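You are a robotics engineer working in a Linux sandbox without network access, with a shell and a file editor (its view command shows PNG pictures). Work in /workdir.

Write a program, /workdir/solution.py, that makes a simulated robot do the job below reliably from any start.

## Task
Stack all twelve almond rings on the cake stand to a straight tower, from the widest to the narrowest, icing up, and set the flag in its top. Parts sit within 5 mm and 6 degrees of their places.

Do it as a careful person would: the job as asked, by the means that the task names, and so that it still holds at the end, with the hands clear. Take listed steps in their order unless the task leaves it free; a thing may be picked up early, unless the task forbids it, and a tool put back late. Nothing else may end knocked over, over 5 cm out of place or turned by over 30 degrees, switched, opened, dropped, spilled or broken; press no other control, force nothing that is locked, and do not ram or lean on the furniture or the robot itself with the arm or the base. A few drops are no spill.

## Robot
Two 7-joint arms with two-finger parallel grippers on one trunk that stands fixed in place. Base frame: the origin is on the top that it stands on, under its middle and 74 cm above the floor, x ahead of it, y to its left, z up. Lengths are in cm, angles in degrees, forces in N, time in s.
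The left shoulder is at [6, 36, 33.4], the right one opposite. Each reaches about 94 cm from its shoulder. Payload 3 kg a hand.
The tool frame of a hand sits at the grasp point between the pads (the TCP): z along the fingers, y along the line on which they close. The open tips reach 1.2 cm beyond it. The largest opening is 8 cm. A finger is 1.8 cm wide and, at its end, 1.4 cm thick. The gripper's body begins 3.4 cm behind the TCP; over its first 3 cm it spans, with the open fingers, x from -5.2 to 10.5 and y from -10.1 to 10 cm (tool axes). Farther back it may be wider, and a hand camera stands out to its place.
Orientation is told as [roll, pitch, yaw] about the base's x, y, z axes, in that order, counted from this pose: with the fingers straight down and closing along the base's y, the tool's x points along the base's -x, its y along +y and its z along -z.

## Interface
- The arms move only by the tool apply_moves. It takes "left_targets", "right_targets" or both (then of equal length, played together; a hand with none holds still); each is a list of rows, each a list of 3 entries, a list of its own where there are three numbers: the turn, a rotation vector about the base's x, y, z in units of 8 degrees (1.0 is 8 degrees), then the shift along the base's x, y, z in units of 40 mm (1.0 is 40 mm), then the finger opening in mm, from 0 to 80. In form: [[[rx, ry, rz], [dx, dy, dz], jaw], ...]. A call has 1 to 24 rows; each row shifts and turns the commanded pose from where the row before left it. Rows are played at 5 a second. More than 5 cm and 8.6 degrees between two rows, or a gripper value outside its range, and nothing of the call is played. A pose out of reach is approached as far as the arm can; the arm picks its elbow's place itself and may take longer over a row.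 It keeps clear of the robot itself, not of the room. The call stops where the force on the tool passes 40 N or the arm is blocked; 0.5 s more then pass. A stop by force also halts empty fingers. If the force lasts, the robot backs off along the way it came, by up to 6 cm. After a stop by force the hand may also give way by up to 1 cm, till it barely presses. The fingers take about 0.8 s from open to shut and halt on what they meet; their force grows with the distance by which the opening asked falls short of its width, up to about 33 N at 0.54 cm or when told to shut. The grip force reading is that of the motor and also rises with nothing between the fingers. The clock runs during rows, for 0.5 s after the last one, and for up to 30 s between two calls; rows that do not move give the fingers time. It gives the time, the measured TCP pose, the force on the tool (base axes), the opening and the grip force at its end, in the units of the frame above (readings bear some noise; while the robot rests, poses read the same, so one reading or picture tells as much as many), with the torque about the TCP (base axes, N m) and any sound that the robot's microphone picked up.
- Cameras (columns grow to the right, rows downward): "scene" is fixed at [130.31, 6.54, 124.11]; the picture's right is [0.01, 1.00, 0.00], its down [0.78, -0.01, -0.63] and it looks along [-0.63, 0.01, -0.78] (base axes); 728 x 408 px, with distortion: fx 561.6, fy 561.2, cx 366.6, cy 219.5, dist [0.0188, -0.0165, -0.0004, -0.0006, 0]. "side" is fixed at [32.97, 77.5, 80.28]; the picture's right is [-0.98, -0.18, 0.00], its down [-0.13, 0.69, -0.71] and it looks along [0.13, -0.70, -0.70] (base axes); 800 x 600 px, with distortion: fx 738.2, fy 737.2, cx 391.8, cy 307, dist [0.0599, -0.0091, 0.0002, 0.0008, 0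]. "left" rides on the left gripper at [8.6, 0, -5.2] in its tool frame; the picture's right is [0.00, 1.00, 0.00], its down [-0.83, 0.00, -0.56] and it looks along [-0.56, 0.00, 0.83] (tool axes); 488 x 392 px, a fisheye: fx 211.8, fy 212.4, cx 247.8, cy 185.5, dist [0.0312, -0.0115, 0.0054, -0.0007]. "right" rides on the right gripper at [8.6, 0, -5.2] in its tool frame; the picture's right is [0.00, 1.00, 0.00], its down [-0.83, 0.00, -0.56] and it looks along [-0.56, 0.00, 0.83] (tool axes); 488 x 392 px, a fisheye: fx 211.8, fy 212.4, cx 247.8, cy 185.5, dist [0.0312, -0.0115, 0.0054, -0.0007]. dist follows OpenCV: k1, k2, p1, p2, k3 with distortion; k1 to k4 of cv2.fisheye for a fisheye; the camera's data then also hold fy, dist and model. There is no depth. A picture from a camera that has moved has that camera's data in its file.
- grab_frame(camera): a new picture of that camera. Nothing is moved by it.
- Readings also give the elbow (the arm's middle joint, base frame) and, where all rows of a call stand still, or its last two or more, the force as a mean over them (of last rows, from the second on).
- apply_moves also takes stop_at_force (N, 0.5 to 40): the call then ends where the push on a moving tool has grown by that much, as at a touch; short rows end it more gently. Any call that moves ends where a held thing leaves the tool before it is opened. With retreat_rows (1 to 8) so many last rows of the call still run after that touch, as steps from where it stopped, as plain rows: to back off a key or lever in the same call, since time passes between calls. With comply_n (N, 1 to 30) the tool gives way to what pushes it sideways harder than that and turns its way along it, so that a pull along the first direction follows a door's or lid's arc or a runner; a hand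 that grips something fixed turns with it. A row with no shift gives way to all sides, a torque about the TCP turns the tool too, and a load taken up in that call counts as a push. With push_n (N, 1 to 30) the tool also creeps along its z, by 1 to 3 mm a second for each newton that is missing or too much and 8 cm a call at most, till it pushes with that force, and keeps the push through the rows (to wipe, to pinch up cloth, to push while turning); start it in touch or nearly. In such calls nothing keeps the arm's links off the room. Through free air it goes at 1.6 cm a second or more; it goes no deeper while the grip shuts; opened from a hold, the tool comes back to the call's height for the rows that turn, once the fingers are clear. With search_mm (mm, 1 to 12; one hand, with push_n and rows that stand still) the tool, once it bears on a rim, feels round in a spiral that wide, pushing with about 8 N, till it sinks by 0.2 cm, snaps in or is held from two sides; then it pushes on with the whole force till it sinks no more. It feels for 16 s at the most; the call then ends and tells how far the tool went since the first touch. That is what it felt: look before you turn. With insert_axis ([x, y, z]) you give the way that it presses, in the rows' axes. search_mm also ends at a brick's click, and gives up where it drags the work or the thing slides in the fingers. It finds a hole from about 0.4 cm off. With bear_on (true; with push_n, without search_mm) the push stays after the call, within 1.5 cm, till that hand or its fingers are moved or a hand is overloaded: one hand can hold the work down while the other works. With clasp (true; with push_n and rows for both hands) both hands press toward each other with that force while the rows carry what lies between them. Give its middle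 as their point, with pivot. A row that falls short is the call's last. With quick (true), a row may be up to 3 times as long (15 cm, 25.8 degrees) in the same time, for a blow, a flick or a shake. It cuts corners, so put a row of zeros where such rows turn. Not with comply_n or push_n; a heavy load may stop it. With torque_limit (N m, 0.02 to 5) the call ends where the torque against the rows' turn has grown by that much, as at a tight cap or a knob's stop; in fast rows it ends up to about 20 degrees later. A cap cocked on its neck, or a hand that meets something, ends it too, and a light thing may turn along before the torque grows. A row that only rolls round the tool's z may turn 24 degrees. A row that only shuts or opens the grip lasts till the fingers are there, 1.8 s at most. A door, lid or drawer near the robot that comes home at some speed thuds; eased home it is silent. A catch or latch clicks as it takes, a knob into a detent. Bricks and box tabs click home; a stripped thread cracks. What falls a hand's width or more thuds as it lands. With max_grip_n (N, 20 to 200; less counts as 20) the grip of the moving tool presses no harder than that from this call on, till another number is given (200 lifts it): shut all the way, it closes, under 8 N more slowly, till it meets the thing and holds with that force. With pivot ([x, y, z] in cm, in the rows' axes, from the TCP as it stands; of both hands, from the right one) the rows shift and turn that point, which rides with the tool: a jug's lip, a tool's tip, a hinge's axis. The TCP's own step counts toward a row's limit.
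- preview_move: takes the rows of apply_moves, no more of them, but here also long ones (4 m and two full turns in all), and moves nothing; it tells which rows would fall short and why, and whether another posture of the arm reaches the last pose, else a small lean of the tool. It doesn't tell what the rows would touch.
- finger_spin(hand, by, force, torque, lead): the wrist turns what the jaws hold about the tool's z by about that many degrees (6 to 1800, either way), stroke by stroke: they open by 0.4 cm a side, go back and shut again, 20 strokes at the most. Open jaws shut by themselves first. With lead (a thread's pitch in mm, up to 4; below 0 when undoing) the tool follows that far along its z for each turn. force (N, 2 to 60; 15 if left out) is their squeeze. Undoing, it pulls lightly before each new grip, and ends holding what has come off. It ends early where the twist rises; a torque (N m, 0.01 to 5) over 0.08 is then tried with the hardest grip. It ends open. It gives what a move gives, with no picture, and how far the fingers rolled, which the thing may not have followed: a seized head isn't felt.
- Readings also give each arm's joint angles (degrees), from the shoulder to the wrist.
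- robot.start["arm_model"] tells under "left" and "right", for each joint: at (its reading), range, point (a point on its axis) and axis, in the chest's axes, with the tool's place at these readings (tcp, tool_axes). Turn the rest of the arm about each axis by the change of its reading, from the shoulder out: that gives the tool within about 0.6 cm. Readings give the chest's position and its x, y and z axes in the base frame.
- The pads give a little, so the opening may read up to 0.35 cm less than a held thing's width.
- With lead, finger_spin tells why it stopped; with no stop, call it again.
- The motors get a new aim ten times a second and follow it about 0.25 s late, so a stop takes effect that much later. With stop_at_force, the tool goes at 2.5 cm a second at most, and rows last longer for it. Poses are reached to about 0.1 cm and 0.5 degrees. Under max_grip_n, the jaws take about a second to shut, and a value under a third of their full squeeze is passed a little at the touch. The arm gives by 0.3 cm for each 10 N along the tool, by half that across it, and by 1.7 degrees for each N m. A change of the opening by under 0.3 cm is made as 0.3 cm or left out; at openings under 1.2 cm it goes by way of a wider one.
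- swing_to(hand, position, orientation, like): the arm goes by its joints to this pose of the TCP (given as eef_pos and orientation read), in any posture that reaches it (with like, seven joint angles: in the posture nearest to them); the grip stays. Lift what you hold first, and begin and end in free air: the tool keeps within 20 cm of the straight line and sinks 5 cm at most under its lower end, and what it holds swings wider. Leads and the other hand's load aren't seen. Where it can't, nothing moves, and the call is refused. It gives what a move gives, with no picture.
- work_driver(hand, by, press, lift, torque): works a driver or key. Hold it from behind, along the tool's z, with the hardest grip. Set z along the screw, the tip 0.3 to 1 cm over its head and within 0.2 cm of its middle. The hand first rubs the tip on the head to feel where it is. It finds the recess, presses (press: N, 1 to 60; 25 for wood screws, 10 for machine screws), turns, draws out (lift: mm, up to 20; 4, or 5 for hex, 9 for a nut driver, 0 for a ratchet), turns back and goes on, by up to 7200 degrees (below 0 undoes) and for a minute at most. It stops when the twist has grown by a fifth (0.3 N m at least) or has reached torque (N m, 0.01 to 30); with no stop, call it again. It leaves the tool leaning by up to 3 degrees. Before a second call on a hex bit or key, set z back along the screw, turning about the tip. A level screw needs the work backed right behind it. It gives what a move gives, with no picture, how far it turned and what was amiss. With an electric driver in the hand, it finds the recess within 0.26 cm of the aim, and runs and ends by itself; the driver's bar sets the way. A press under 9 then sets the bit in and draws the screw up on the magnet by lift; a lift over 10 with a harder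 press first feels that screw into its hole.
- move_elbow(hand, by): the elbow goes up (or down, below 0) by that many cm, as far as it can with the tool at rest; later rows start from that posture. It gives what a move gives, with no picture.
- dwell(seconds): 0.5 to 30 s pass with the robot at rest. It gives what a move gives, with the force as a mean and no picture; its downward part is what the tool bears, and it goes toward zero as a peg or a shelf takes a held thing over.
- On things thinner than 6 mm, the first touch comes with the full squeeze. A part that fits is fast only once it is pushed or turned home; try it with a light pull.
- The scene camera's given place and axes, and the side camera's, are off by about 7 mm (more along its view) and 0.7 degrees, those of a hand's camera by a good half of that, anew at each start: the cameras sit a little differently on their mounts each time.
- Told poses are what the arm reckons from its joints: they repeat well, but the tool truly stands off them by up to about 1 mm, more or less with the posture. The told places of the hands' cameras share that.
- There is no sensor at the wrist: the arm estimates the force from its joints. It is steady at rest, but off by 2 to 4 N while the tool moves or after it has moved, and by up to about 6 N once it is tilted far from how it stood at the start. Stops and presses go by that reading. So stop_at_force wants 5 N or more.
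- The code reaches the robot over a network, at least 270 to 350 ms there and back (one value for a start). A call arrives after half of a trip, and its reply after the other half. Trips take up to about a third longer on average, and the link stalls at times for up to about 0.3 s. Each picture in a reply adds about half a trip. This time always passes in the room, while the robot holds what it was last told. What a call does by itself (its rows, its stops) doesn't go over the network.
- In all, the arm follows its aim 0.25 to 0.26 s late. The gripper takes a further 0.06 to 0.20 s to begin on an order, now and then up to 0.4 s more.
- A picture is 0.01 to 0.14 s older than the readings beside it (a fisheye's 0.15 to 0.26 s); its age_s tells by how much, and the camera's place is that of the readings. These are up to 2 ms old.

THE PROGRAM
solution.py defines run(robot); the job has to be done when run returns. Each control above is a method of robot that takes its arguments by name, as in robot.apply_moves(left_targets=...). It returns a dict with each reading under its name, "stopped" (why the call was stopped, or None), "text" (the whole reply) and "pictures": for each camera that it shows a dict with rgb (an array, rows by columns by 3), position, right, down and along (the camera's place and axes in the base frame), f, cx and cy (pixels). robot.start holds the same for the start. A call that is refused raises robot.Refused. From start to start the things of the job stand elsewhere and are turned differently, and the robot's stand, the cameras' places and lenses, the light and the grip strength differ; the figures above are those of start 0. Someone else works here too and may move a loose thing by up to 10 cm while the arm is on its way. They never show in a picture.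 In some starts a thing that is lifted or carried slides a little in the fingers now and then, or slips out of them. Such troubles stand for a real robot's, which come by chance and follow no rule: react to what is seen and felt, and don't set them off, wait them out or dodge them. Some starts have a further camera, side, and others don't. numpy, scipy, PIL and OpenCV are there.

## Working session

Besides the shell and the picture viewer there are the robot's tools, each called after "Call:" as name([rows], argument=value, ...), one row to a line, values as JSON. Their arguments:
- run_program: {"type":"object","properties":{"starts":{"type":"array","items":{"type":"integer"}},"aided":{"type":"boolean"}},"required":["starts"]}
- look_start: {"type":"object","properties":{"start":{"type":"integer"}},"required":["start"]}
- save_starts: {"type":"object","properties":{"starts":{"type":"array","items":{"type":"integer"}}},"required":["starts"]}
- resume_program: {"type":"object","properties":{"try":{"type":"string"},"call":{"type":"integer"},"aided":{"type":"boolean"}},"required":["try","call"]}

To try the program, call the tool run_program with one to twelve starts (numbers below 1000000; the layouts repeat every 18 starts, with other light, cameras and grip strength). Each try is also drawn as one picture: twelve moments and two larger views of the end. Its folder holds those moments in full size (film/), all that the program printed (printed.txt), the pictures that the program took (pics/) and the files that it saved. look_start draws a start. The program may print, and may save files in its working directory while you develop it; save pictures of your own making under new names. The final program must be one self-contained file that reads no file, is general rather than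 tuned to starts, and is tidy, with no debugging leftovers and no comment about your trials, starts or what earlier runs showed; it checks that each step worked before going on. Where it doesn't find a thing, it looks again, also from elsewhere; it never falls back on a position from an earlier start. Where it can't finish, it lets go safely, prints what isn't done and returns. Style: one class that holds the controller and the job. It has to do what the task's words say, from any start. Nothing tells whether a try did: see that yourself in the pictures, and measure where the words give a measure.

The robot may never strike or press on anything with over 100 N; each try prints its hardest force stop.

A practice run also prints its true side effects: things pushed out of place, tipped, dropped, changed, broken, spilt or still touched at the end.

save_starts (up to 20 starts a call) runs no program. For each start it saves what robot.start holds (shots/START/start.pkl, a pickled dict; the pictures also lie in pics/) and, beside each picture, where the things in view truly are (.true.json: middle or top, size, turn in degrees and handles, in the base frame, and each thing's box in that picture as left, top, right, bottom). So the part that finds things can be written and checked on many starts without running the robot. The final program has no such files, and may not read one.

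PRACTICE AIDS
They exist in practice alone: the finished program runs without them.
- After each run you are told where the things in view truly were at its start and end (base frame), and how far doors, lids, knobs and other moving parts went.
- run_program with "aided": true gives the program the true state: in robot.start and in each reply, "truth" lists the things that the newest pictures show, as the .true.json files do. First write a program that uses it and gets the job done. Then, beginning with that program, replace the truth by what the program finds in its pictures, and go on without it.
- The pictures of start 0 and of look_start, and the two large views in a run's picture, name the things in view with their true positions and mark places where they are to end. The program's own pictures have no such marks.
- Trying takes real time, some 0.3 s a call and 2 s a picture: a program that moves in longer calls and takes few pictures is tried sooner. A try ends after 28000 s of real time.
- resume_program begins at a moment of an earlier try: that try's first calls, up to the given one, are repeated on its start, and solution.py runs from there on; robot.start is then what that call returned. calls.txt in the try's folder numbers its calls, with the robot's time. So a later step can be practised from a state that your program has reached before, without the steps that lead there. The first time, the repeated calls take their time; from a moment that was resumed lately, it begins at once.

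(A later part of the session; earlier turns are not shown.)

View /workdir/my/z1.png

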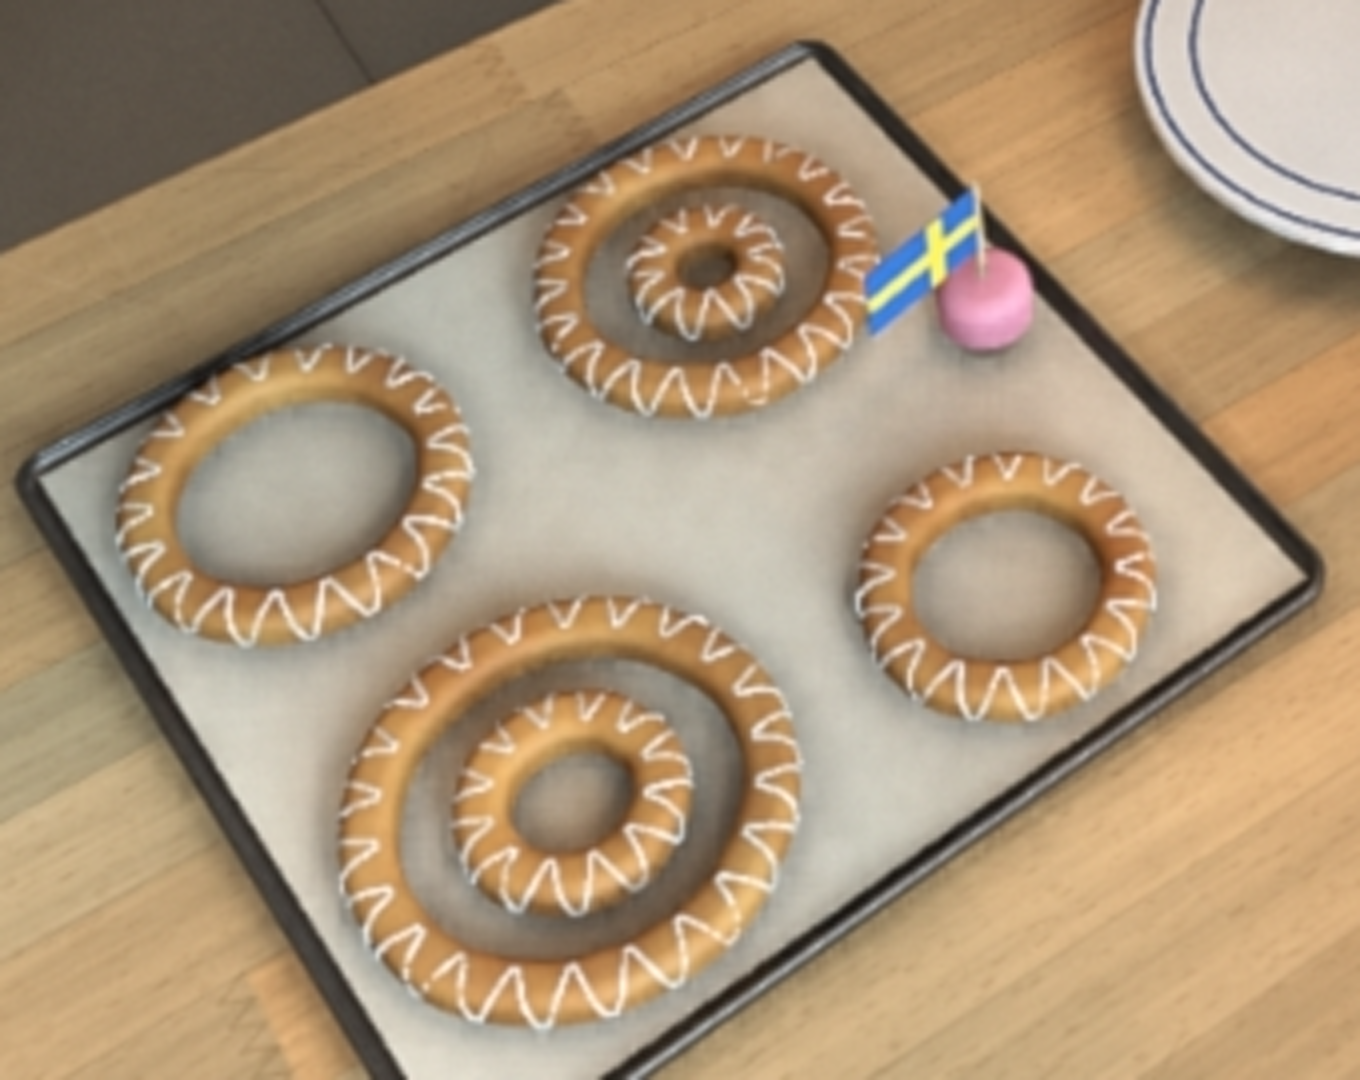

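View /workdir/my/lefts.png

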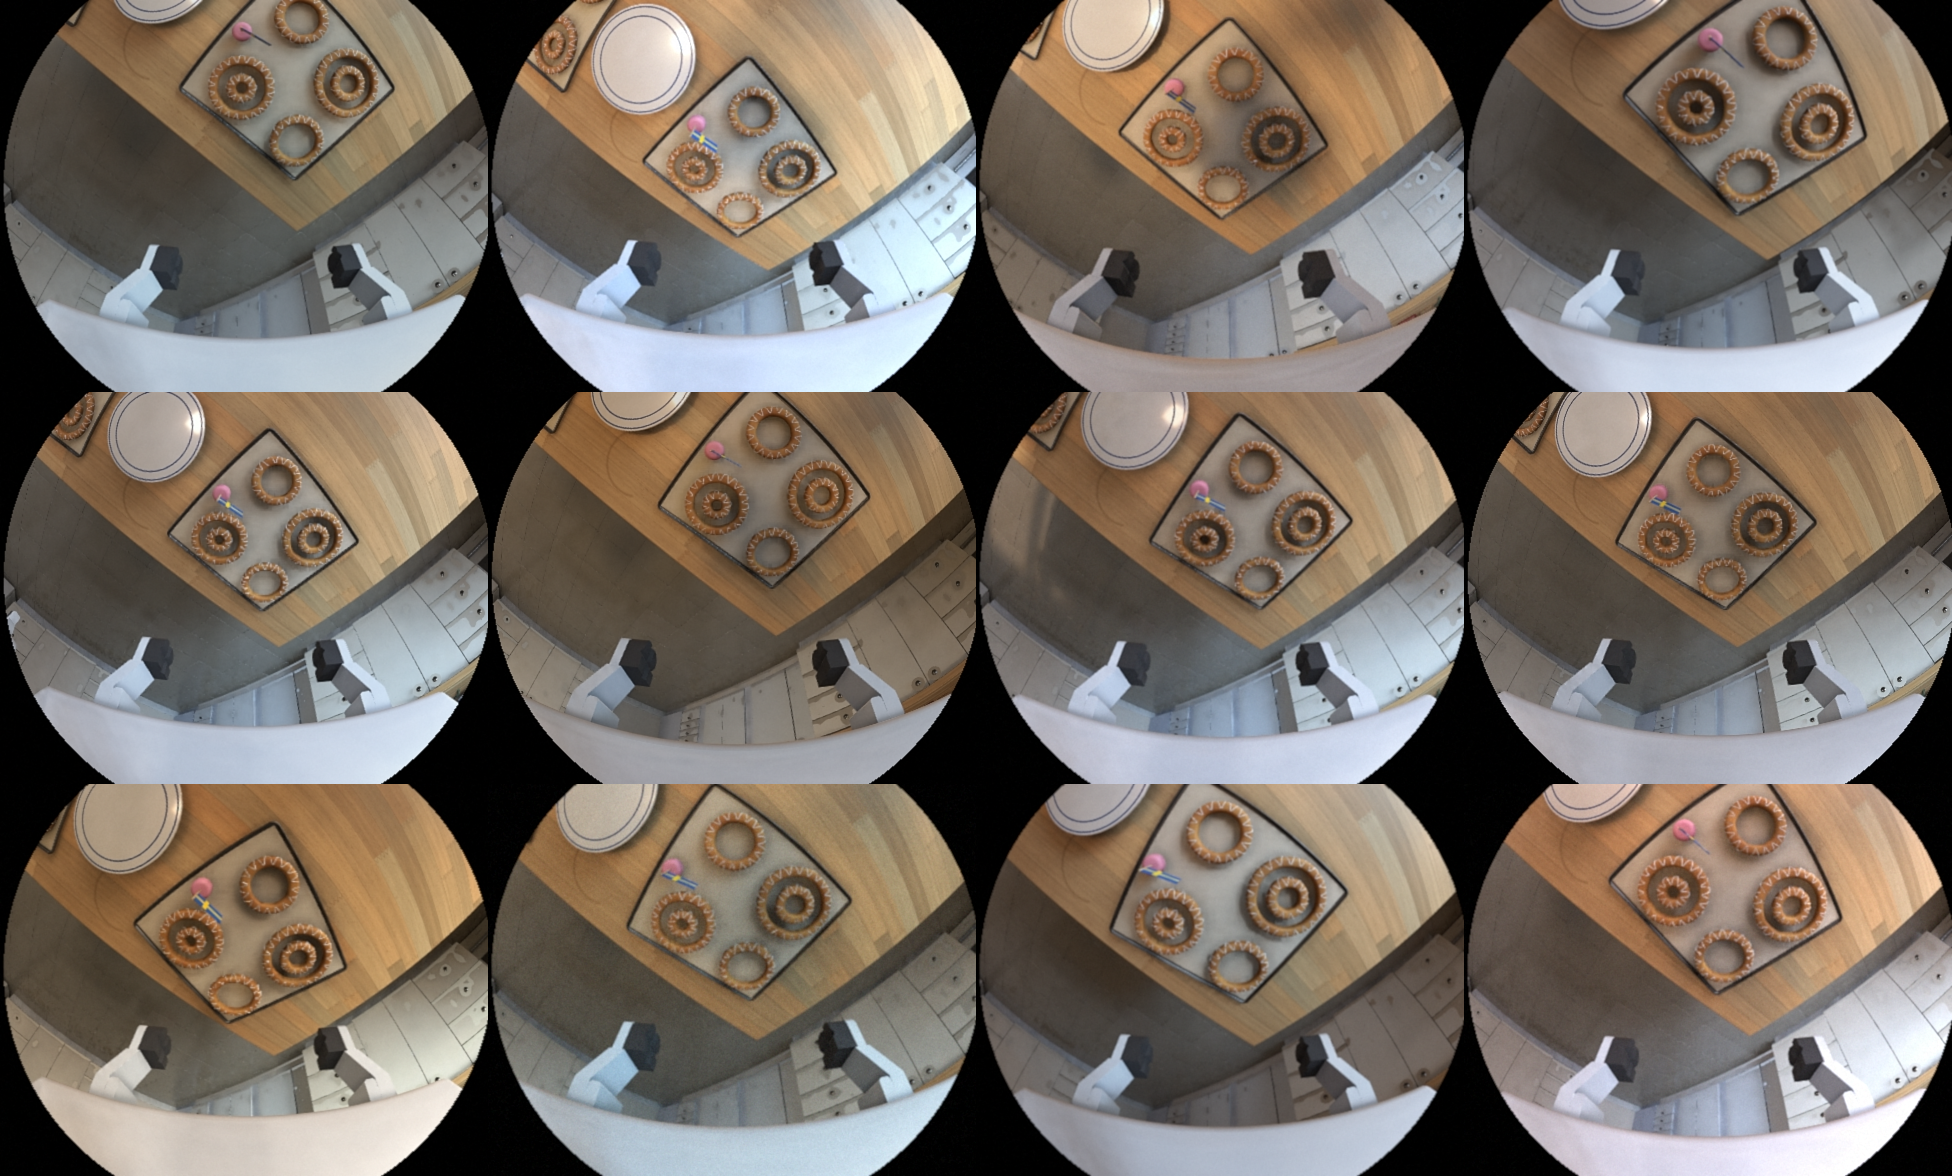

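```bash
cd /workdir; mkdir -p dev; cat > dev/base.py <<'EOF'
import time, pickle
import numpy as np
from scipy.spatial.transform import Rotation as Rot
R0 = np.diag([-1., 1., -1.])
def rz(a): return Rot.from_euler('z', a, degrees=True).as_matrix()
class Dev:
    def __init__(s, robot):
        s.r = robot; s.last = robot.start; s.n = 0; s.log=[]
        s.jaw = {h: 10*robot.start[h+'_width'] for h in ('left','right')}
        s.truth = {}
        s.note(robot.start)
    def note(s, o):
        for t in o.get('truth', []) or []:
            s.truth[(t['name'], round(t['size'][0],1))] = t
    def pose(s, h):
        return np.array(s.last[h+'_eef_pos']), Rot.from_euler('xyz', s.last[h+'_orientation'], degrees=True).as_matrix() @ R0
    def rows(s, h, p, R, jaw, step=4.0, turn=8.0):
        p0, Rn = s.pose(h)
        d = np.array(p, float) - p0
        w = Rot.from_matrix(R @ Rn.T).as_rotvec(degrees=True)
        n = max(1, int(np.ceil(max(np.linalg.norm(d)/step, np.linalg.norm(w)/turn))))
        return [[list(w/n/8), list(d/n/4), float(jaw)]]*n
    def go(s, h, p, yaw, jaw=None, step=4.0, hold=1, R=None, **kw):
        if jaw is not None: s.jaw[h] = jaw
        rows = s.rows(h, p, rz(yaw) @ R0 if R is None else R, s.jaw[h], step) + [[[0,0,0],[0,0,0],float(s.jaw[h])]]*hold
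        while rows:
            t=time.time()
            o = s.r.apply_moves(**{h+'_targets': rows[:24]}, **kw); rows = rows[24:]
            s.last = o; s.note(o)
            print('go', h, np.round(p,2), yaw, '->', o[h+'_eef_pos'], o[h+'_orientation'], 'w', o[h+'_width'], o[h+'_finger_force'], 'F', o[h+'_force'], 'q', o[h+'_joint angles'], 'stop', o['stopped'], list(o['pictures']), 'clk', o['clock'], 'rt %.1f'%(time.time()-t))
            if o['stopped']: print(o['text']); break
        return o
    def snap(s, cam, tag=''):
        t=time.time()
        o = s.r.grab_frame(camera=cam); s.note(o)
        d = dict(pic=o['pictures'][cam], cam=cam, tag=tag, read={k:v for k,v in s.last.items() if k not in ('pictures','text','truth')}, truth=o.get('truth'))
        pickle.dump(d, open('snap%03d.pkl'%s.n,'wb')); s.n+=1
        print('snap', s.n-1, cam, tag, 'rt %.1f'%(time.time()-t))
        return o
EOF
cat dev/base.py > solution.py; cat >> solution.py <<'EOF'
def run(robot):
    s = Dev(robot)
    print(robot.start.keys())
    print(robot.start['truth'][:2])
    o = s.go('left', [55, 25, 30], 0)
    print(o.keys()); print(o['text'])
    o = s.snap('left'); print(o.keys()); print(o['text'])
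    for tgt in ([12.3,-18,2],[22.6,-29.6,2],[7.5,-16,2]):
        for h in ('left','right'):
            for yaw in (-135,-90,-45,0,45,90):
                rows = s.rows(h, [tgt[0],tgt[1],25], rz(yaw)@R0, 80, step=100, turn=200)+[[[0,0,0],[0,0,-23/4],80]]
                o = robot.preview_move(**{h+'_targets':rows})
                print(h,tgt,yaw,o['text'][:400])
    print(o.keys())
    c = np.array(s.truth[('almond ring',10.8)]['centre'])
    for yaw in (0,60,-60):
        for hgt,back in ((14,0),(6,-3)):
            off = rz(yaw)@np.array([back,0,0])
            s.go('left',[c[0]-off[0],c[1]-off[1],hgt],yaw); s.snap('left')
    s.go('left',[c[0],c[1]-4.55,8],0,jaw=35)
    s.go('left',[c[0],c[1]-4.55,1.8],0,step=2); s.snap('left')
    for j in (24,21,18,15,12,9,0):
        s.go('left',[c[0],c[1]-4.55,1.8],0,jaw=j,hold=3)
    s.snap('left')
    s.go('left',[c[0],c[1]-4.55,8],0,step=2); s.snap('left'); s.snap('side')
    print(s.truth[('almond ring',10.8)])
    s.go('left',[c[0],c[1]-4.55,1.85],0,step=1)
    s.go('left',[c[0],c[1]-4.55,1.85],0,jaw=35,hold=3)
    s.go('left',[c[0],c[1]-4.55,12],0); s.snap('left')
    print(s.truth[('almond ring',10.8)])
EOF
```

```text
(no output)
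```

Call:
run_program(starts=[0], aided=true)

```text
start 0: the program ran to its end; ended at 62 s after 68 calls; force stops 1, the hardest at 40 N; side effects: ringcake ring4 broken; picture: runs/002_start0/film.png
truly, at the start (base frame, cm): china cake stand middle [38.6, 6.0, 1.7], turned 133.0 degrees; almond ring middle [12.3, -18.0, 1.1], turned 49.0 degrees; almond ring middle [58.7, 38.1, 1.1], turned 86.0 degrees; almond ring middle [32.2, -16.2, 1.1], turned 123.0 degrees; almond ring middle [60.7, 18.5, 1.1], turned 160.0 degrees; almond ring middle [70.9, 29.3, 1.1], turned -163.0 degrees; almond ring middle [21.4, -5.2, 1.1], turned -126.0 degrees; almond ring middle [47.8, 28.7, 1.1], turned -89.0 degrees; almond ring middle [22.6, -29.6, 1.1], turned -52.0 degrees; almond ring middle [12.3, -18.0, 1.1], turned -15.0 degrees; almond ring middle [58.7, 38.1, 1.1], turned 22.0 degrees; almond ring middle [32.2, -16.2, 1.1], turned 59.0 degrees; almond ring middle [60.7, 18.5, 1.1], turned 96.0 degrees; marzipan top with flag middle [51.7, 20.2, 4.2], turned 59.0 degrees; almond ring tray middle [59.1, 28.2, 0.7], turned 49.0 degrees
truly, at the end (base frame, cm): china cake stand middle [38.6, 6.0, 1.7], turned 133.0 degrees; almond ring middle [12.3, -18.0, 1.1], turned 49.0 degrees; almond ring middle [58.7, 38.1, 1.1], turned 86.0 degrees; almond ring middle [32.2, -16.2, 1.1], turned 123.0 degrees; almond ring middle [60.8, 18.5, 1.1], turned 160.0 degrees; almond ring middle [1294.0, 64.2, -6073.3], turned -163.0 degrees; almond ring middle [21.4, -5.2, 1.1], turned -126.0 degrees; almond ring middle [47.9, 28.7, 1.1], turned -89.0 degrees; almond ring middle [22.6, -29.6, 1.1], turned -52.0 degrees; almond ring middle [12.3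, -18.0, 1.1], turned -15.0 degrees; almond ring middle [58.7, 38.1, 1.1], turned 22.0 degrees; almond ring middle [32.2, -16.2, 1.1], turned 59.0 degrees; almond ring middle [60.8, 18.5, 1.1], turned 96.0 degrees; marzipan top with flag middle [51.8, 20.2, 4.2], turned 59.0 degrees; almond ring tray middle [59.2, 28.1, 0.7], turned 49.0 degrees
 left [70.9  24.75  1.8 ] 0 -> [71.15, 24.55, 2.15] [-0.3, -0.7, 0.3] w 1.57 33.0 F [0.2, 0.6, -1.1] q [9.5, 45.7, 0.5, 99.5, -0.4, 34.0, 10.5] stop stopped in row 2 (left hand): the force on the tool passed its limit at 40 N (the readings are from after the stop); the commanded pose is now the measured one [] clk 49.8 rt 2.7
clock: 49.8
left_eef_pos: [71.15, 24.55, 2.15]
left_orientation: [-0.3, -0.7, 0.3]
left_force: [0.2, 0.6, -1.1]
left_ft_torque: [0.02, -0.01, -0.11]
left_width: 1.57
left_finger_force: 33.0
left_joint angles: [9.5, 45.7, 0.5, 99.5, -0.4, 34.0, 10.5]
left_elbow: [33.98, 31.32, 49.58]
right_eef_pos: [61.7, -26.68, 25.36]
right_orientation: [0.0, 0.0, 0.1]
right_force: [-0.8, 0.1, -0.1]
right_ft_torque: [0.05, 0.0, 0.03]
right_width: 8.0
right_finger_force: 0.1
right_joint angles: [5.0, 7.9, 4.6, 120.7, -0.8, 51.4, 10.0]
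right_elbow: [18.4, -34.29, 63.6]
left joints allow a turn about the tool's z of: [250.0, -140.0]
chest position: [0.01, 0.02, 33.4]
chest axes: [[1.0, 0.0, 0.0], [0.0, 1.0, 0.0], [0.0, 0.0, 1.0]]
heard: crash
stops so far: 1, the hardest at 40 N
stopped in row 2 (left hand): the force on the tool passed its limit at 40 N (the readings are from after the stop); the commanded pose is now the measured one
go left [70.9  24.75  1.8 ] 0 -> [70.86, 24.74, 1.85] [0.1, 0.1, 0.0] w 1.57 32.7 F [1.0, 0.2, 0.2] q [9.5, 45.9, 0.4, 99.4, -0.6, 34.8, 10.2] stop None [] clk 51.5 rt 2.4
snap 8 left  rt 11.2
go left [70.9  24.75  8.  ] 0 -> [70.9, 24.76, 8.02] [0.1, 0.1, 0.0] w 1.57 32.8 F [0.7, -0.4, -1.8] q [9.4, 38.7, 0.4, 101.5, -0.5, 40.0, 10.2] stop None [] clk 54.0 rt 2.8
snap 9 left  rt 1.7
snap 10 side  rt 1.9
{'name': 'almond ring', 'centre': [1294.0, 64.2, -6073.3], 'size': [10.8, 10.8, 1.3], 'yaw': -163.0, 'tilt': 0, 'foot_top_z': [-6074.0, -6072.7]}
go left [70.9  24.75  1.85] 0 -> [70.93, 24.75, 1.86] [0.1, -0.3, 0.0] w 1.57 32.9 F [1.5, 0.6, 0.7] q [9.5, 45.9, 0.3, 99.6, -0.7, 34.3, 10.3] stop None [] clk 57.7 rt 3.6
go left [70.9  24.75  1.85] 0 -> [70.92, 24.75, 1.86] [0.1, 0.3, 0.0] w 3.47 0.1 F [0.9, 0.6, 0.6] q [9.5, 46.0, 0.4, 99.1, -0.6, 35.1, 10.2] stop None [] clk 59.4 rt 1.8
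go left [70.9  24.75 12.  ] 0 -> [70.88, 24.78, 11.94] [-0.2, -0.1, 0.0] w 3.47 0.1 F [-0.3, 0.2, -1.6] q [9.1, 34.3, 0.7, 102.3, -0.3, 43.3, 9.9] stop None [] clk 61.1 rt 1.6
snap 11 left  rt 1.0
{'name': 'almond ring', 'centre': [1294.0, 64.2, -6073.3], 'size': [10.8, 10.8, 1.3], 'yaw': -163.0, 'tilt': 0, 'foot_top_z': [-6074.0, -6072.7]}
```

```bash
cd /workdir; ls runs/*; ls runs/002_start0/pics; cut -c1-330 runs/002_start0/printed.txt | grep -v '^left_\|^right_\|^chest'; cat runs/002_start0/calls.txt | tail -30
```

```text
calls.txt
film
film.png
pics
printed.txt
snap000.pkl
snap001.pkl
snap002.pkl
snap003.pkl
snap004.pkl
snap005.pkl
snap006.pkl
snap007.pkl
snap008.pkl
snap009.pkl
snap010.pkl
snap011.pkl
solution.py
000_left.json
000_left.png
000_right.json
000_right.png
000_scene.json
000_scene.png
000_side.json
000_side.png
002_left.json
002_left.png
043_left.json
043_left.png
046_left.json
046_left.png
048_left.json
048_left.png
051_left.json
051_left.png
053_left.json
053_left.png
056_left.json
056_left.png
060_left.json
060_left.png
070_left.json
070_left.png
073_left.json
073_left.png
074_side.json
074_side.png
079_left.json
079_left.png
dict_keys(['stopped', 'text', 'clock', 'left_eef_pos', 'left_orientation', 'left_force', 'left_ft_torque', 'left_width', 'left_finger_force', 'left_joint angles', 'left_elbow', 'right_eef_pos', 'right_orientation', 'right_force', 'right_ft_torque', 'right_width', 'right_finger_force', 'right_joint angles', 'right_elbow', 'chest 
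[{'name': 'china cake stand', 'centre': [38.6, 6.0, 1.7], 'size': [19.0, 19.0, 3.4], 'yaw': 133.0, 'tilt': 0, 'foot_top_z': [0.0, 3.4]}, {'name': 'almond ring', 'centre': [12.3, -18.0, 1.1], 'size': [14.0, 14.0, 1.3], 'yaw': 49.0, 'tilt': 0, 'foot_top_z': [0.4, 1.7]}]
go left [55 25 30] 0 -> [55.02, 25.04, 30.02] [0.0, -0.1, 0.1] w 8.0 0.0 F [1.2, 0.0, 0.6] q [8.6, -5.6, 4.0, 130.1, 0.5, 55.4, 12.3] stop None [] clk 1.6 rt 1.1
dict_keys(['stopped', 'text', 'clock', 'left_eef_pos', 'left_orientation', 'left_force', 'left_ft_torque', 'left_width', 'left_finger_force', 'left_joint angles', 'left_elbow', 'right_eef_pos', 'right_orientation', 'right_force', 'right_ft_torque', 'right_width', 'right_finger_force', 'right_joint angles', 'right_elbow', "left j
clock: 1.6
left joints allow a turn about the tool's z of: [220.0, -100.0]
snap 0 left  rt 0.9
dict_keys(['stopped', 'text', 'taken', 'truth', 'pictures'])
taken
left [12.3, -18, 2] -135 left hand would fall short: row 1 (row 1: the arm would meet the other arm; short by 0.6 cm and 1.0 degrees; another posture of the arm reaches the last pose)
left [12.3, -18, 2] -90 every row is in reach
left [12.3, -18, 2] -45 left hand would fall short: row 1, 2 (row 1: the arm would meet the other arm; short by 6.0 cm and 4.0 degrees; no clear posture reaches the last pose from here; it does with the tool turned by [-11.0, 11.0, 0.0] degrees about the base axes)
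left [12.3, -18, 2] 0 left hand would fall short: row 1, 2 (row 1: the arm would meet the other arm; short by 2.8 cm and 0.0 degrees; no clear posture reaches the last pose from here; it does with the tool turned by [-15.0, 0.0, 0.0] degrees about the base axes)
left [12.3, -18, 2] 45 left hand would fall short: row 1, 2 (row 1: joint 7 at its end (1 is at the shoulder); short by 5.8 cm and 4.0 degrees; no clear posture reaches the last pose from here; it does with the tool turned by [-11.0, -11.0, 0.0] degrees about the base axes)
left [12.3, -18, 2] 90 left hand would fall short: row 1, 2 (row 1: the arm would meet the robot's body; short by 8.8 cm and 13.0 degrees; no clear posture reaches the last pose from here; it does with the tool turned by [-15.0, 0.0, 0.0] degrees about the base axes)
right [12.3, -18, 2] -135 right hand would fall short: row 1, 2 (row 1: joint 2, 4, 7 at its end (1 is at the shoulder); short by 7.4 cm and 20.0 degrees; another posture of the arm reaches the last pose)
right [12.3, -18, 2] -90 right hand would fall short: row 1, 2 (row 1: joint 2, 4 at its end (1 is at the shoulder); short by 7.6 cm and 13.0 degrees; another posture of the arm reaches the last pose)
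right [12.3, -18, 2] -45 right hand would fall short: row 1, 2 (row 1: joint 2, 4 at its end (1 is at the shoulder); short by 7.7 cm and 7.0 degrees; no clear posture reaches the last pose from here; it does with the tool turned by [-11.0, 11.0, 0.0] degrees about the base axes)
right [12.3, -18, 2] 0 right hand would fall short: row 1, 2 (row 1: joint 2, 4 at its end (1 is at the shoulder); short by 7.7 cm and 0.0 degrees; no clear posture reaches the last pose from here; it does with the tool turned by [-15.0, 0.0, 0.0] degrees about the base axes)
right [12.3, -18, 2] 45 right hand would fall short: row 1, 2 (row 1: the arm would meet the robot's body; short by 8.8 cm and 8.0 degrees; no clear posture reaches the last pose from here; it does with the tool turned by [-11.0, -11.0, 0.0] degrees about the base axes)
right [12.3, -18, 2] 90 right hand would fall short: row 1, 2 (row 1: joint 2, 4 at its end (1 is at the shoulder); short by 7.7 cm and 14.0 degrees; no clear posture reaches the last pose from here; it does with the tool turned by [-15.0, 0.0, 0.0] degrees about the base axes)
left [22.6, -29.6, 2] -135 every row is in reach
left [22.6, -29.6, 2] -90 left hand would fall short: row 1, 2 (row 1: the arm would meet the other arm; short by 2.0 cm and 3.0 degrees; no clear posture reaches the last pose from here; it does with the tool turned by [0.0, 30.0, 0.0] degrees about the base axes)
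left [22.6, -29.6, 2] -45 left hand would fall short: row 2 (row 2: the arm would meet the robot's body; short by 9.9 cm and 0.0 degrees; no clear posture reaches the last pose from here; it does with the tool turned by [-21.0, 21.0, 0.0] degrees about the base axes)
left [22.6, -29.6, 2] 0 left hand would fall short: row 1, 2 (row 1: the arm would meet the other arm; short by 1.8 cm and 0.0 degrees; no clear posture reaches the last pose from here; it does with the tool turned by [-21.0, 21.0, 0.0] degrees about the base axes)
left [22.6, -29.6, 2] 45 left hand would fall short: row 1, 2 (row 1: the arm would meet the other arm; short by 0.3 cm and 0.0 degrees; no clear posture reaches the last pose from here; it does with the tool turned by [0.0, 15.0, 0.0] degrees about the base axes)
left [22.6, -29.6, 2] 90 left hand would fall short: row 1, 2 (row 1: the arm would meet the robot's body; short by 8.4 cm and 12.0 degrees; no clear posture reaches the last pose from here; it does with the tool turned by [-21.0, 21.0, 0.0] degrees about the base axes)
right [22.6, -29.6, 2] -135 right hand would fall short: row 1, 2 (row 1: joint 2, 4 at its end (1 is at the shoulder); short by 4.1 cm and 13.0 degrees; another posture of the arm reaches the last pose)
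right [22.6, -29.6, 2] -90 right hand would fall short: row 1, 2 (row 1: joint 2, 4 at its end (1 is at the shoulder); short by 4.1 cm and 9.0 degrees; no clear posture reaches the last pose from here; it does with the tool turned by [0.0, 30.0, 0.0] degrees about the base axes)
right [22.6, -29.6, 2] -45 right hand would fall short: row 1, 2 (row 1: joint 2, 4 at its end (1 is at the shoulder); short by 4.1 cm and 5.0 degrees; no clear posture reaches the last pose from here; it does with the tool turned by [-21.0, 21.0, 0.0] degrees about the base axes)
right [22.6, -29.6, 2] 0 right hand would fall short: row 1, 2 (row 1: joint 4 at its end (1 is at the shoulder); short by 4.6 cm and 0.0 degrees; no clear posture reaches the last pose from here; it does with the tool turned by [-21.0, 21.0, 0.0] degrees about the base axes)
right [22.6, -29.6, 2] 45 right hand would fall short: row 1, 2 (row 1: joint 2, 4 at its end (1 is at the shoulder); short by 4.1 cm and 5.0 degrees; no clear posture reaches the last pose from here; it does with the tool turned by [-21.0, 21.0, 0.0] degrees about the base axes)
right [22.6, -29.6, 2] 90 right hand would fall short: row 1, 2 (row 1: joint 2, 4 at its end (1 is at the shoulder); short by 4.1 cm and 9.0 degrees; no clear posture reaches the last pose from here; it does with the tool turned by [-21.0, 21.0, 0.0] degrees about the base axes)
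left [7.5, -16, 2] -135 left hand would fall short: row 1, 2 (row 1: the arm would meet the other arm; short by 0.7 cm and 2.0 degrees; another posture of the arm reaches the last pose)
left [7.5, -16, 2] -90 left hand would fall short: row 1 (row 1: the arm would meet the other arm; short by 0.5 cm and 1.0 degrees; another posture of the arm reaches the last pose)
left [7.5, -16, 2] -45 left hand would fall short: row 1, 2 (row 1: the arm would meet the other arm; short by 5.3 cm and 3.0 degrees; another posture of the arm reaches the last pose)
left [7.5, -16, 2] 0 left hand would fall short: row 1, 2 (row 1: the arm would meet the other arm; short by 5.3 cm and 0.0 degrees; no clear posture reaches the last pose from here; it does with the tool turned by [-11.0, 11.0, 0.0] degrees about the base axes)
left [7.5, -16, 2] 45 left hand would fall short: row 1, 2 (row 1: the arm would meet the other arm; short by 3.8 cm and 3.0 degrees; another posture of the arm reaches the last pose)
left [7.5, -16, 2] 90 left hand would fall short: row 1, 2 (row 1: the arm would meet the robot's body; short by 11.1 cm and 16.0 degrees; no clear posture reaches the last pose from here; it does with the tool turned by [-11.0, 11.0, 0.0] degrees about the base axes)
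right [7.5, -16, 2] -135 right hand would fall short: row 1, 2 (row 1: joint 2, 4, 7 at its end (1 is at the shoulder); short by 10.4 cm and 25.0 degrees; another posture of the arm reaches the last pose)
right [7.5, -16, 2] -90 right hand would fall short: row 1, 2 (row 1: joint 2, 4 at its end (1 is at the shoulder); short by 10.4 cm and 17.0 degrees; another posture of the arm reaches the last pose)
right [7.5, -16, 2] -45 right hand would fall short: row 1, 2 (row 1: joint 2, 4 at its end (1 is at the shoulder); short by 10.4 cm and 9.0 degrees; another posture of the arm reaches the last pose)
right [7.5, -16, 2] 0 right hand would fall short: row 1, 2 (row 1: joint 2, 4 at its end (1 is at the shoulder); short by 10.4 cm and 0.0 degrees; no clear posture reaches the last pose from here; it does with the tool turned by [-15.0, 0.0, 0.0] degrees about the base axes)
right [7.5, -16, 2] 45 right hand would fall short: row 1, 2 (row 1: the arm would meet the robot's body; short by 12.4 cm and 10.0 degrees; another posture of the arm reaches the last pose)
right [7.5, -16, 2] 90 right hand would fall short: row 1, 2 (row 1: joint 2, 4 at its end (1 is at the shoulder); short by 11.0 cm and 18.0 degrees; no clear posture reaches the last pose from here; it does with the tool turned by [-11.0, -11.0, 0.0] degrees about the base axes)
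dict_keys(['stopped', 'text', 'right hand would fall short', 'truth', 'pictures'])
go left [70.9 29.3 14. ] 0 -> [70.9, 29.22, 13.94] [0.0, 0.0, 0.1] w 8.0 0.0 F [0.0, -0.1, -0.5] q [4.9, 31.5, 1.2, 103.7, -0.9, 44.9, 6.5] stop None [] clk 19.2 rt 1.7
snap 1 left  rt 1.2
go left [73.9 29.3  6. ] 0 -> [73.89, 29.34, 6.0] [0.0, 0.0, 0.0] w 8.0 0.1 F [0.5, 0.0, -0.1] q [4.8, 44.3, 0.9, 94.6, -1.0, 41.1, 6.2] stop None [] clk 21.4 rt 1.3
snap 2 left  rt 1.7
go left [70.9 29.3 14. ] 60 -> [70.96, 29.31, 14.03] [-0.1, 0.3, 59.8] w 8.0 0.1 F [1.1, -0.1, -0.6] q [15.6, 32.0, -10.8, 103.4, 8.5, 45.4, 60.2] stop None [] clk 24.7 rt 2.0
snap 3 left  rt 1.2
go left [72.4 31.9  6. ] 60 -> [72.43, 31.93, 5.95] [0.2, -0.1, 60.1] w 8.0 0.1 F [-0.6, -0.6, -0.4] q [12.5, 42.6, -9.8, 98.9, 10.2, 39.6, 57.5] stop None [] clk 26.9 rt 1.3
snap 4 left  rt 1.4
go left [70.9 29.3 14. ] -60 -> [70.79, 29.35, 13.99] [0.1, 0.0, -60.0] w 8.0 0.0 F [1.5, 0.8, -0.6] q [-6.1, 32.0, 13.1, 103.9, -9.8, 45.2, -47.9] stop None [] clk 31.8 rt 3.3
snap 5 left  rt 1.3
go left [72.4 26.7  6. ] -60 -> [72.39, 26.67, 5.97] [-0.2, 0.2, -60.0] w 8.0 0.1 F [-0.6, 0.9, -0.2] q [-2.3, 43.5, 11.4, 97.4, -12.2, 40.6, -44.6] stop None [] clk 34.1 rt 1.6
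snap 6 left  rt 1.1
go left [70.9  24.75  8.  ] 0 -> [70.89, 24.82, 8.03] [0.0, -0.3, -0.2] w 3.55 0.1 F [0.6, 1.8, -1.0] q [9.3, 38.4, 0.5, 102.0, -0.5, 39.3, 9.9] stop None [] clk 37.4 rt 1.9
go left [70.9  24.75  1.8 ] 0 -> [70.88, 24.7, 1.75] [0.0, -0.2, 0.2] w 3.55 0.0 F [1.1, 0.5, -0.3] q [9.5, 46.0, 0.4, 99.6, -0.5, 34.3, 10.3] stop None [] clk 39.4 rt 1.7
snap 7 left  rt 0.9
go left [70.9  24.75  1.8 ] 0 -> [70.92, 24.73, 1.85] [0.0, 0.2, -0.2] w 2.35 0.1 F [1.4, 0.7, -0.2] q [9.4, 46.1, 0.5, 99.1, -0.6, 35.0, 10.0] stop None [] clk 41.7 rt 1.2
go left [70.9  24.75  1.8 ] 0 -> [70.92, 24.73, 1.84] [0.0, 0.2, -0.2] w 2.05 0.0 F [1.4, 0.8, -0.2] q [9.4, 46.1, 0.5, 99.1, -0.6, 35.0, 10.0] stop None [] clk 43.4 rt 1.1
go left [70.9  24.75  1.8 ] 0 -> [70.89, 24.81, 1.74] [0.0, -0.3, 0.3] w 1.75 0.1 F [0.2, 0.0, -0.5] q [9.4, 46.0, 0.4, 99.6, -0.5, 34.1, 10.4] stop None [] clk 45.1 rt 1.7
go left [70.9  24.75  1.8 ] 0 -> [70.89, 24.73, 1.77] [-0.1, 0.2, -0.2] w 1.62 5.8 F [0.3, -0.1, -0.1] q [9.3, 46.1, 0.6, 99.2, -0.5, 35.0, 9.9] stop None [] clk 46.8 rt 1.9
go left [70.9  24.75  1.8 ] 0 -> [70.89, 24.72, 1.75] [-0.2, -0.3, 0.3] w 1.57 19.4 F [-0.2, 0.2, -0.2] q [9.4, 46.0, 0.5, 99.6, -0.4, 34.1, 10.4] stop None [] clk 48.5 rt 2.4
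go left [70.9  24.75  1.8 ] 0 -> [71.15, 24.55, 2.15] [-0.3, -0.7, 0.3] w 1.57 33.0 F [0.2, 0.6, -1.1] q [9.5, 45.7, 0.5, 99.5, -0.4, 34.0, 10.5] stop stopped in row 2 (left hand): the force on the tool passed its limit at 40 N (the readings are from after the stop); the commanded pose is now the measured one [] clk 49.8 rt 2.7
clock: 49.8
left joints allow a turn about the tool's z of: [250.0, -140.0]
heard: crash
stops so far: 1, the hardest at 40 N
stopped in row 2 (left hand): the force on the tool passed its limit at 40 N (the readings are from after the stop); the commanded pose is now the measured one
go left [70.9  24.75  1.8 ] 0 -> [70.86, 24.74, 1.85] [0.1, 0.1, 0.0] w 1.57 32.7 F [1.0, 0.2, 0.2] q [9.5, 45.9, 0.4, 99.4, -0.6, 34.8, 10.2] stop None [] clk 51.5 rt 2.4
snap 8 left  rt 11.2
go left [70.9  24.75  8.  ] 0 -> [70.9, 24.76, 8.02] [0.1, 0.1, 0.0] w 1.57 32.8 F [0.7, -0.4, -1.8] q [9.4, 38.7, 0.4, 101.5, -0.5, 40.0, 10.2] stop None [] clk 54.0 rt 2.8
snap 9 left  rt 1.7
snap 10 side  rt 1.9
{'name': 'almond ring', 'centre': [1294.0, 64.2, -6073.3], 'size': [10.8, 10.8, 1.3], 'yaw': -163.0, 'tilt': 0, 'foot_top_z': [-6074.0, -6072.7]}
go left [70.9  24.75  1.85] 0 -> [70.93, 24.75, 1.86] [0.1, -0.3, 0.0] w 1.57 32.9 F [1.5, 0.6, 0.7] q [9.5, 45.9, 0.3, 99.6, -0.7, 34.3, 10.3] stop None [] clk 57.7 rt 3.6
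go left [70.9  24.75  1.85] 0 -> [70.92, 24.75, 1.86] [0.1, 0.3, 0.0] w 3.47 0.1 F [0.9, 0.6, 0.6] q [9.5, 46.0, 0.4, 99.1, -0.6, 35.1, 10.2] stop None [] clk 59.4 rt 1.8
go left [70.9  24.75 12.  ] 0 -> [70.88, 24.78, 11.94] [-0.2, -0.1, 0.0] w 3.47 0.1 F [-0.3, 0.2, -1.6] q [9.1, 34.3, 0.7, 102.3, -0.3, 43.3, 9.9] stop None [] clk 61.1 rt 1.6
snap 11 left  rt 1.0
{'name': 'almond ring', 'centre': [1294.0, 64.2, -6073.3], 'size': [10.8, 10.8, 1.3], 'yaw': -163.0, 'tilt': 0, 'foot_top_z': [-6074.0, -6072.7]}
39 19.2 s apply_moves
40 19.6 s grab_frame
41 21.4 s apply_moves
42 21.8 s grab_frame
43 24.7 s apply_moves
44 25.1 s grab_frame
45 26.9 s apply_moves
46 27.3 s grab_frame
47 31.8 s apply_moves
48 32.2 s grab_frame
49 34.1 s apply_moves
50 34.5 s grab_frame
51 37.4 s apply_moves
52 39.4 s apply_moves
53 39.8 s grab_frame
54 41.7 s apply_moves
55 43.4 s apply_moves
56 45.1 s apply_moves
57 46.8 s apply_moves
58 48.5 s apply_moves
59 49.8 s apply_moves
60 51.5 s apply_moves
61 51.9 s grab_frame
62 54.0 s apply_moves
63 54.4 s grab_frame
64 55.0 s grab_frame
65 57.7 s apply_moves
66 59.4 s apply_moves
67 61.1 s apply_moves
68 61.5 s grab_frame
```

View /workdir/runs/002_start0/film.png

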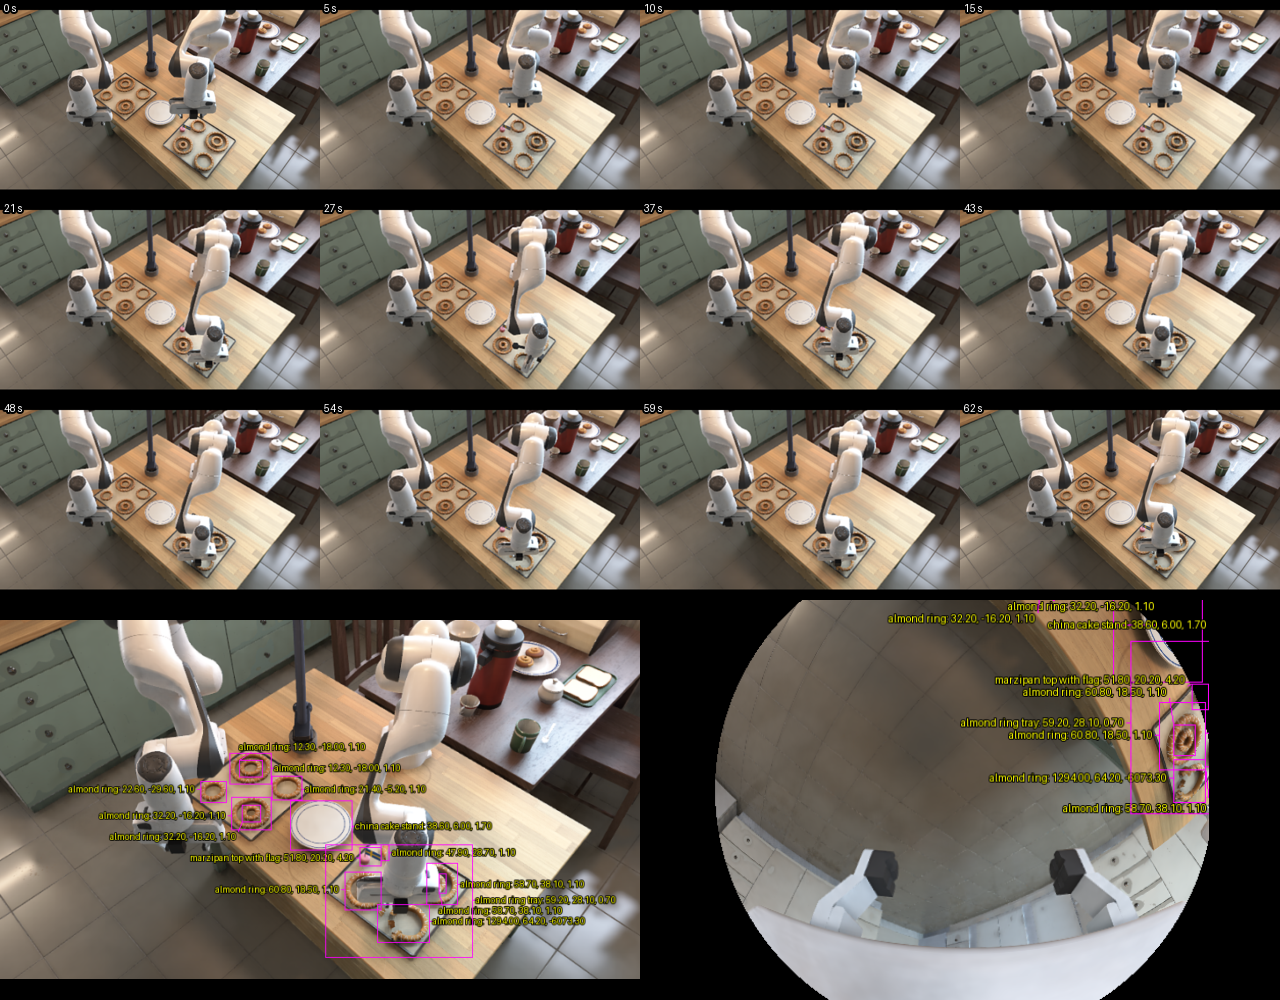

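```bash
cd /workdir; python3 -c "
import cv2,numpy as np,pickle
ims=[pickle.load(open(f'runs/002_start0/snap{i:03d}.pkl','rb'))['pic']['rgb'][:,:,::-1] for i in (1,2,4,7,9,11)]
ims=[cv2.resize(i,None,fx=1.4,fy=1.4,interpolation=cv2.INTER_CUBIC) for i in ims]
cv2.imwrite('my/a.png',np.vstack([np.hstack(ims[j*3:j*3+3]) for j in range(2)]))
i=pickle.load(open(f'runs/002_start0/snap007.pkl','rb'))['pic']['rgb'][:,:,::-1]
cv2.imwrite('my/b.png',cv2.resize(i[90:340,180:460],None,fx=4,fy=4,interpolation=cv2.INTER_CUBIC))
"
```

```text
(no output)
```

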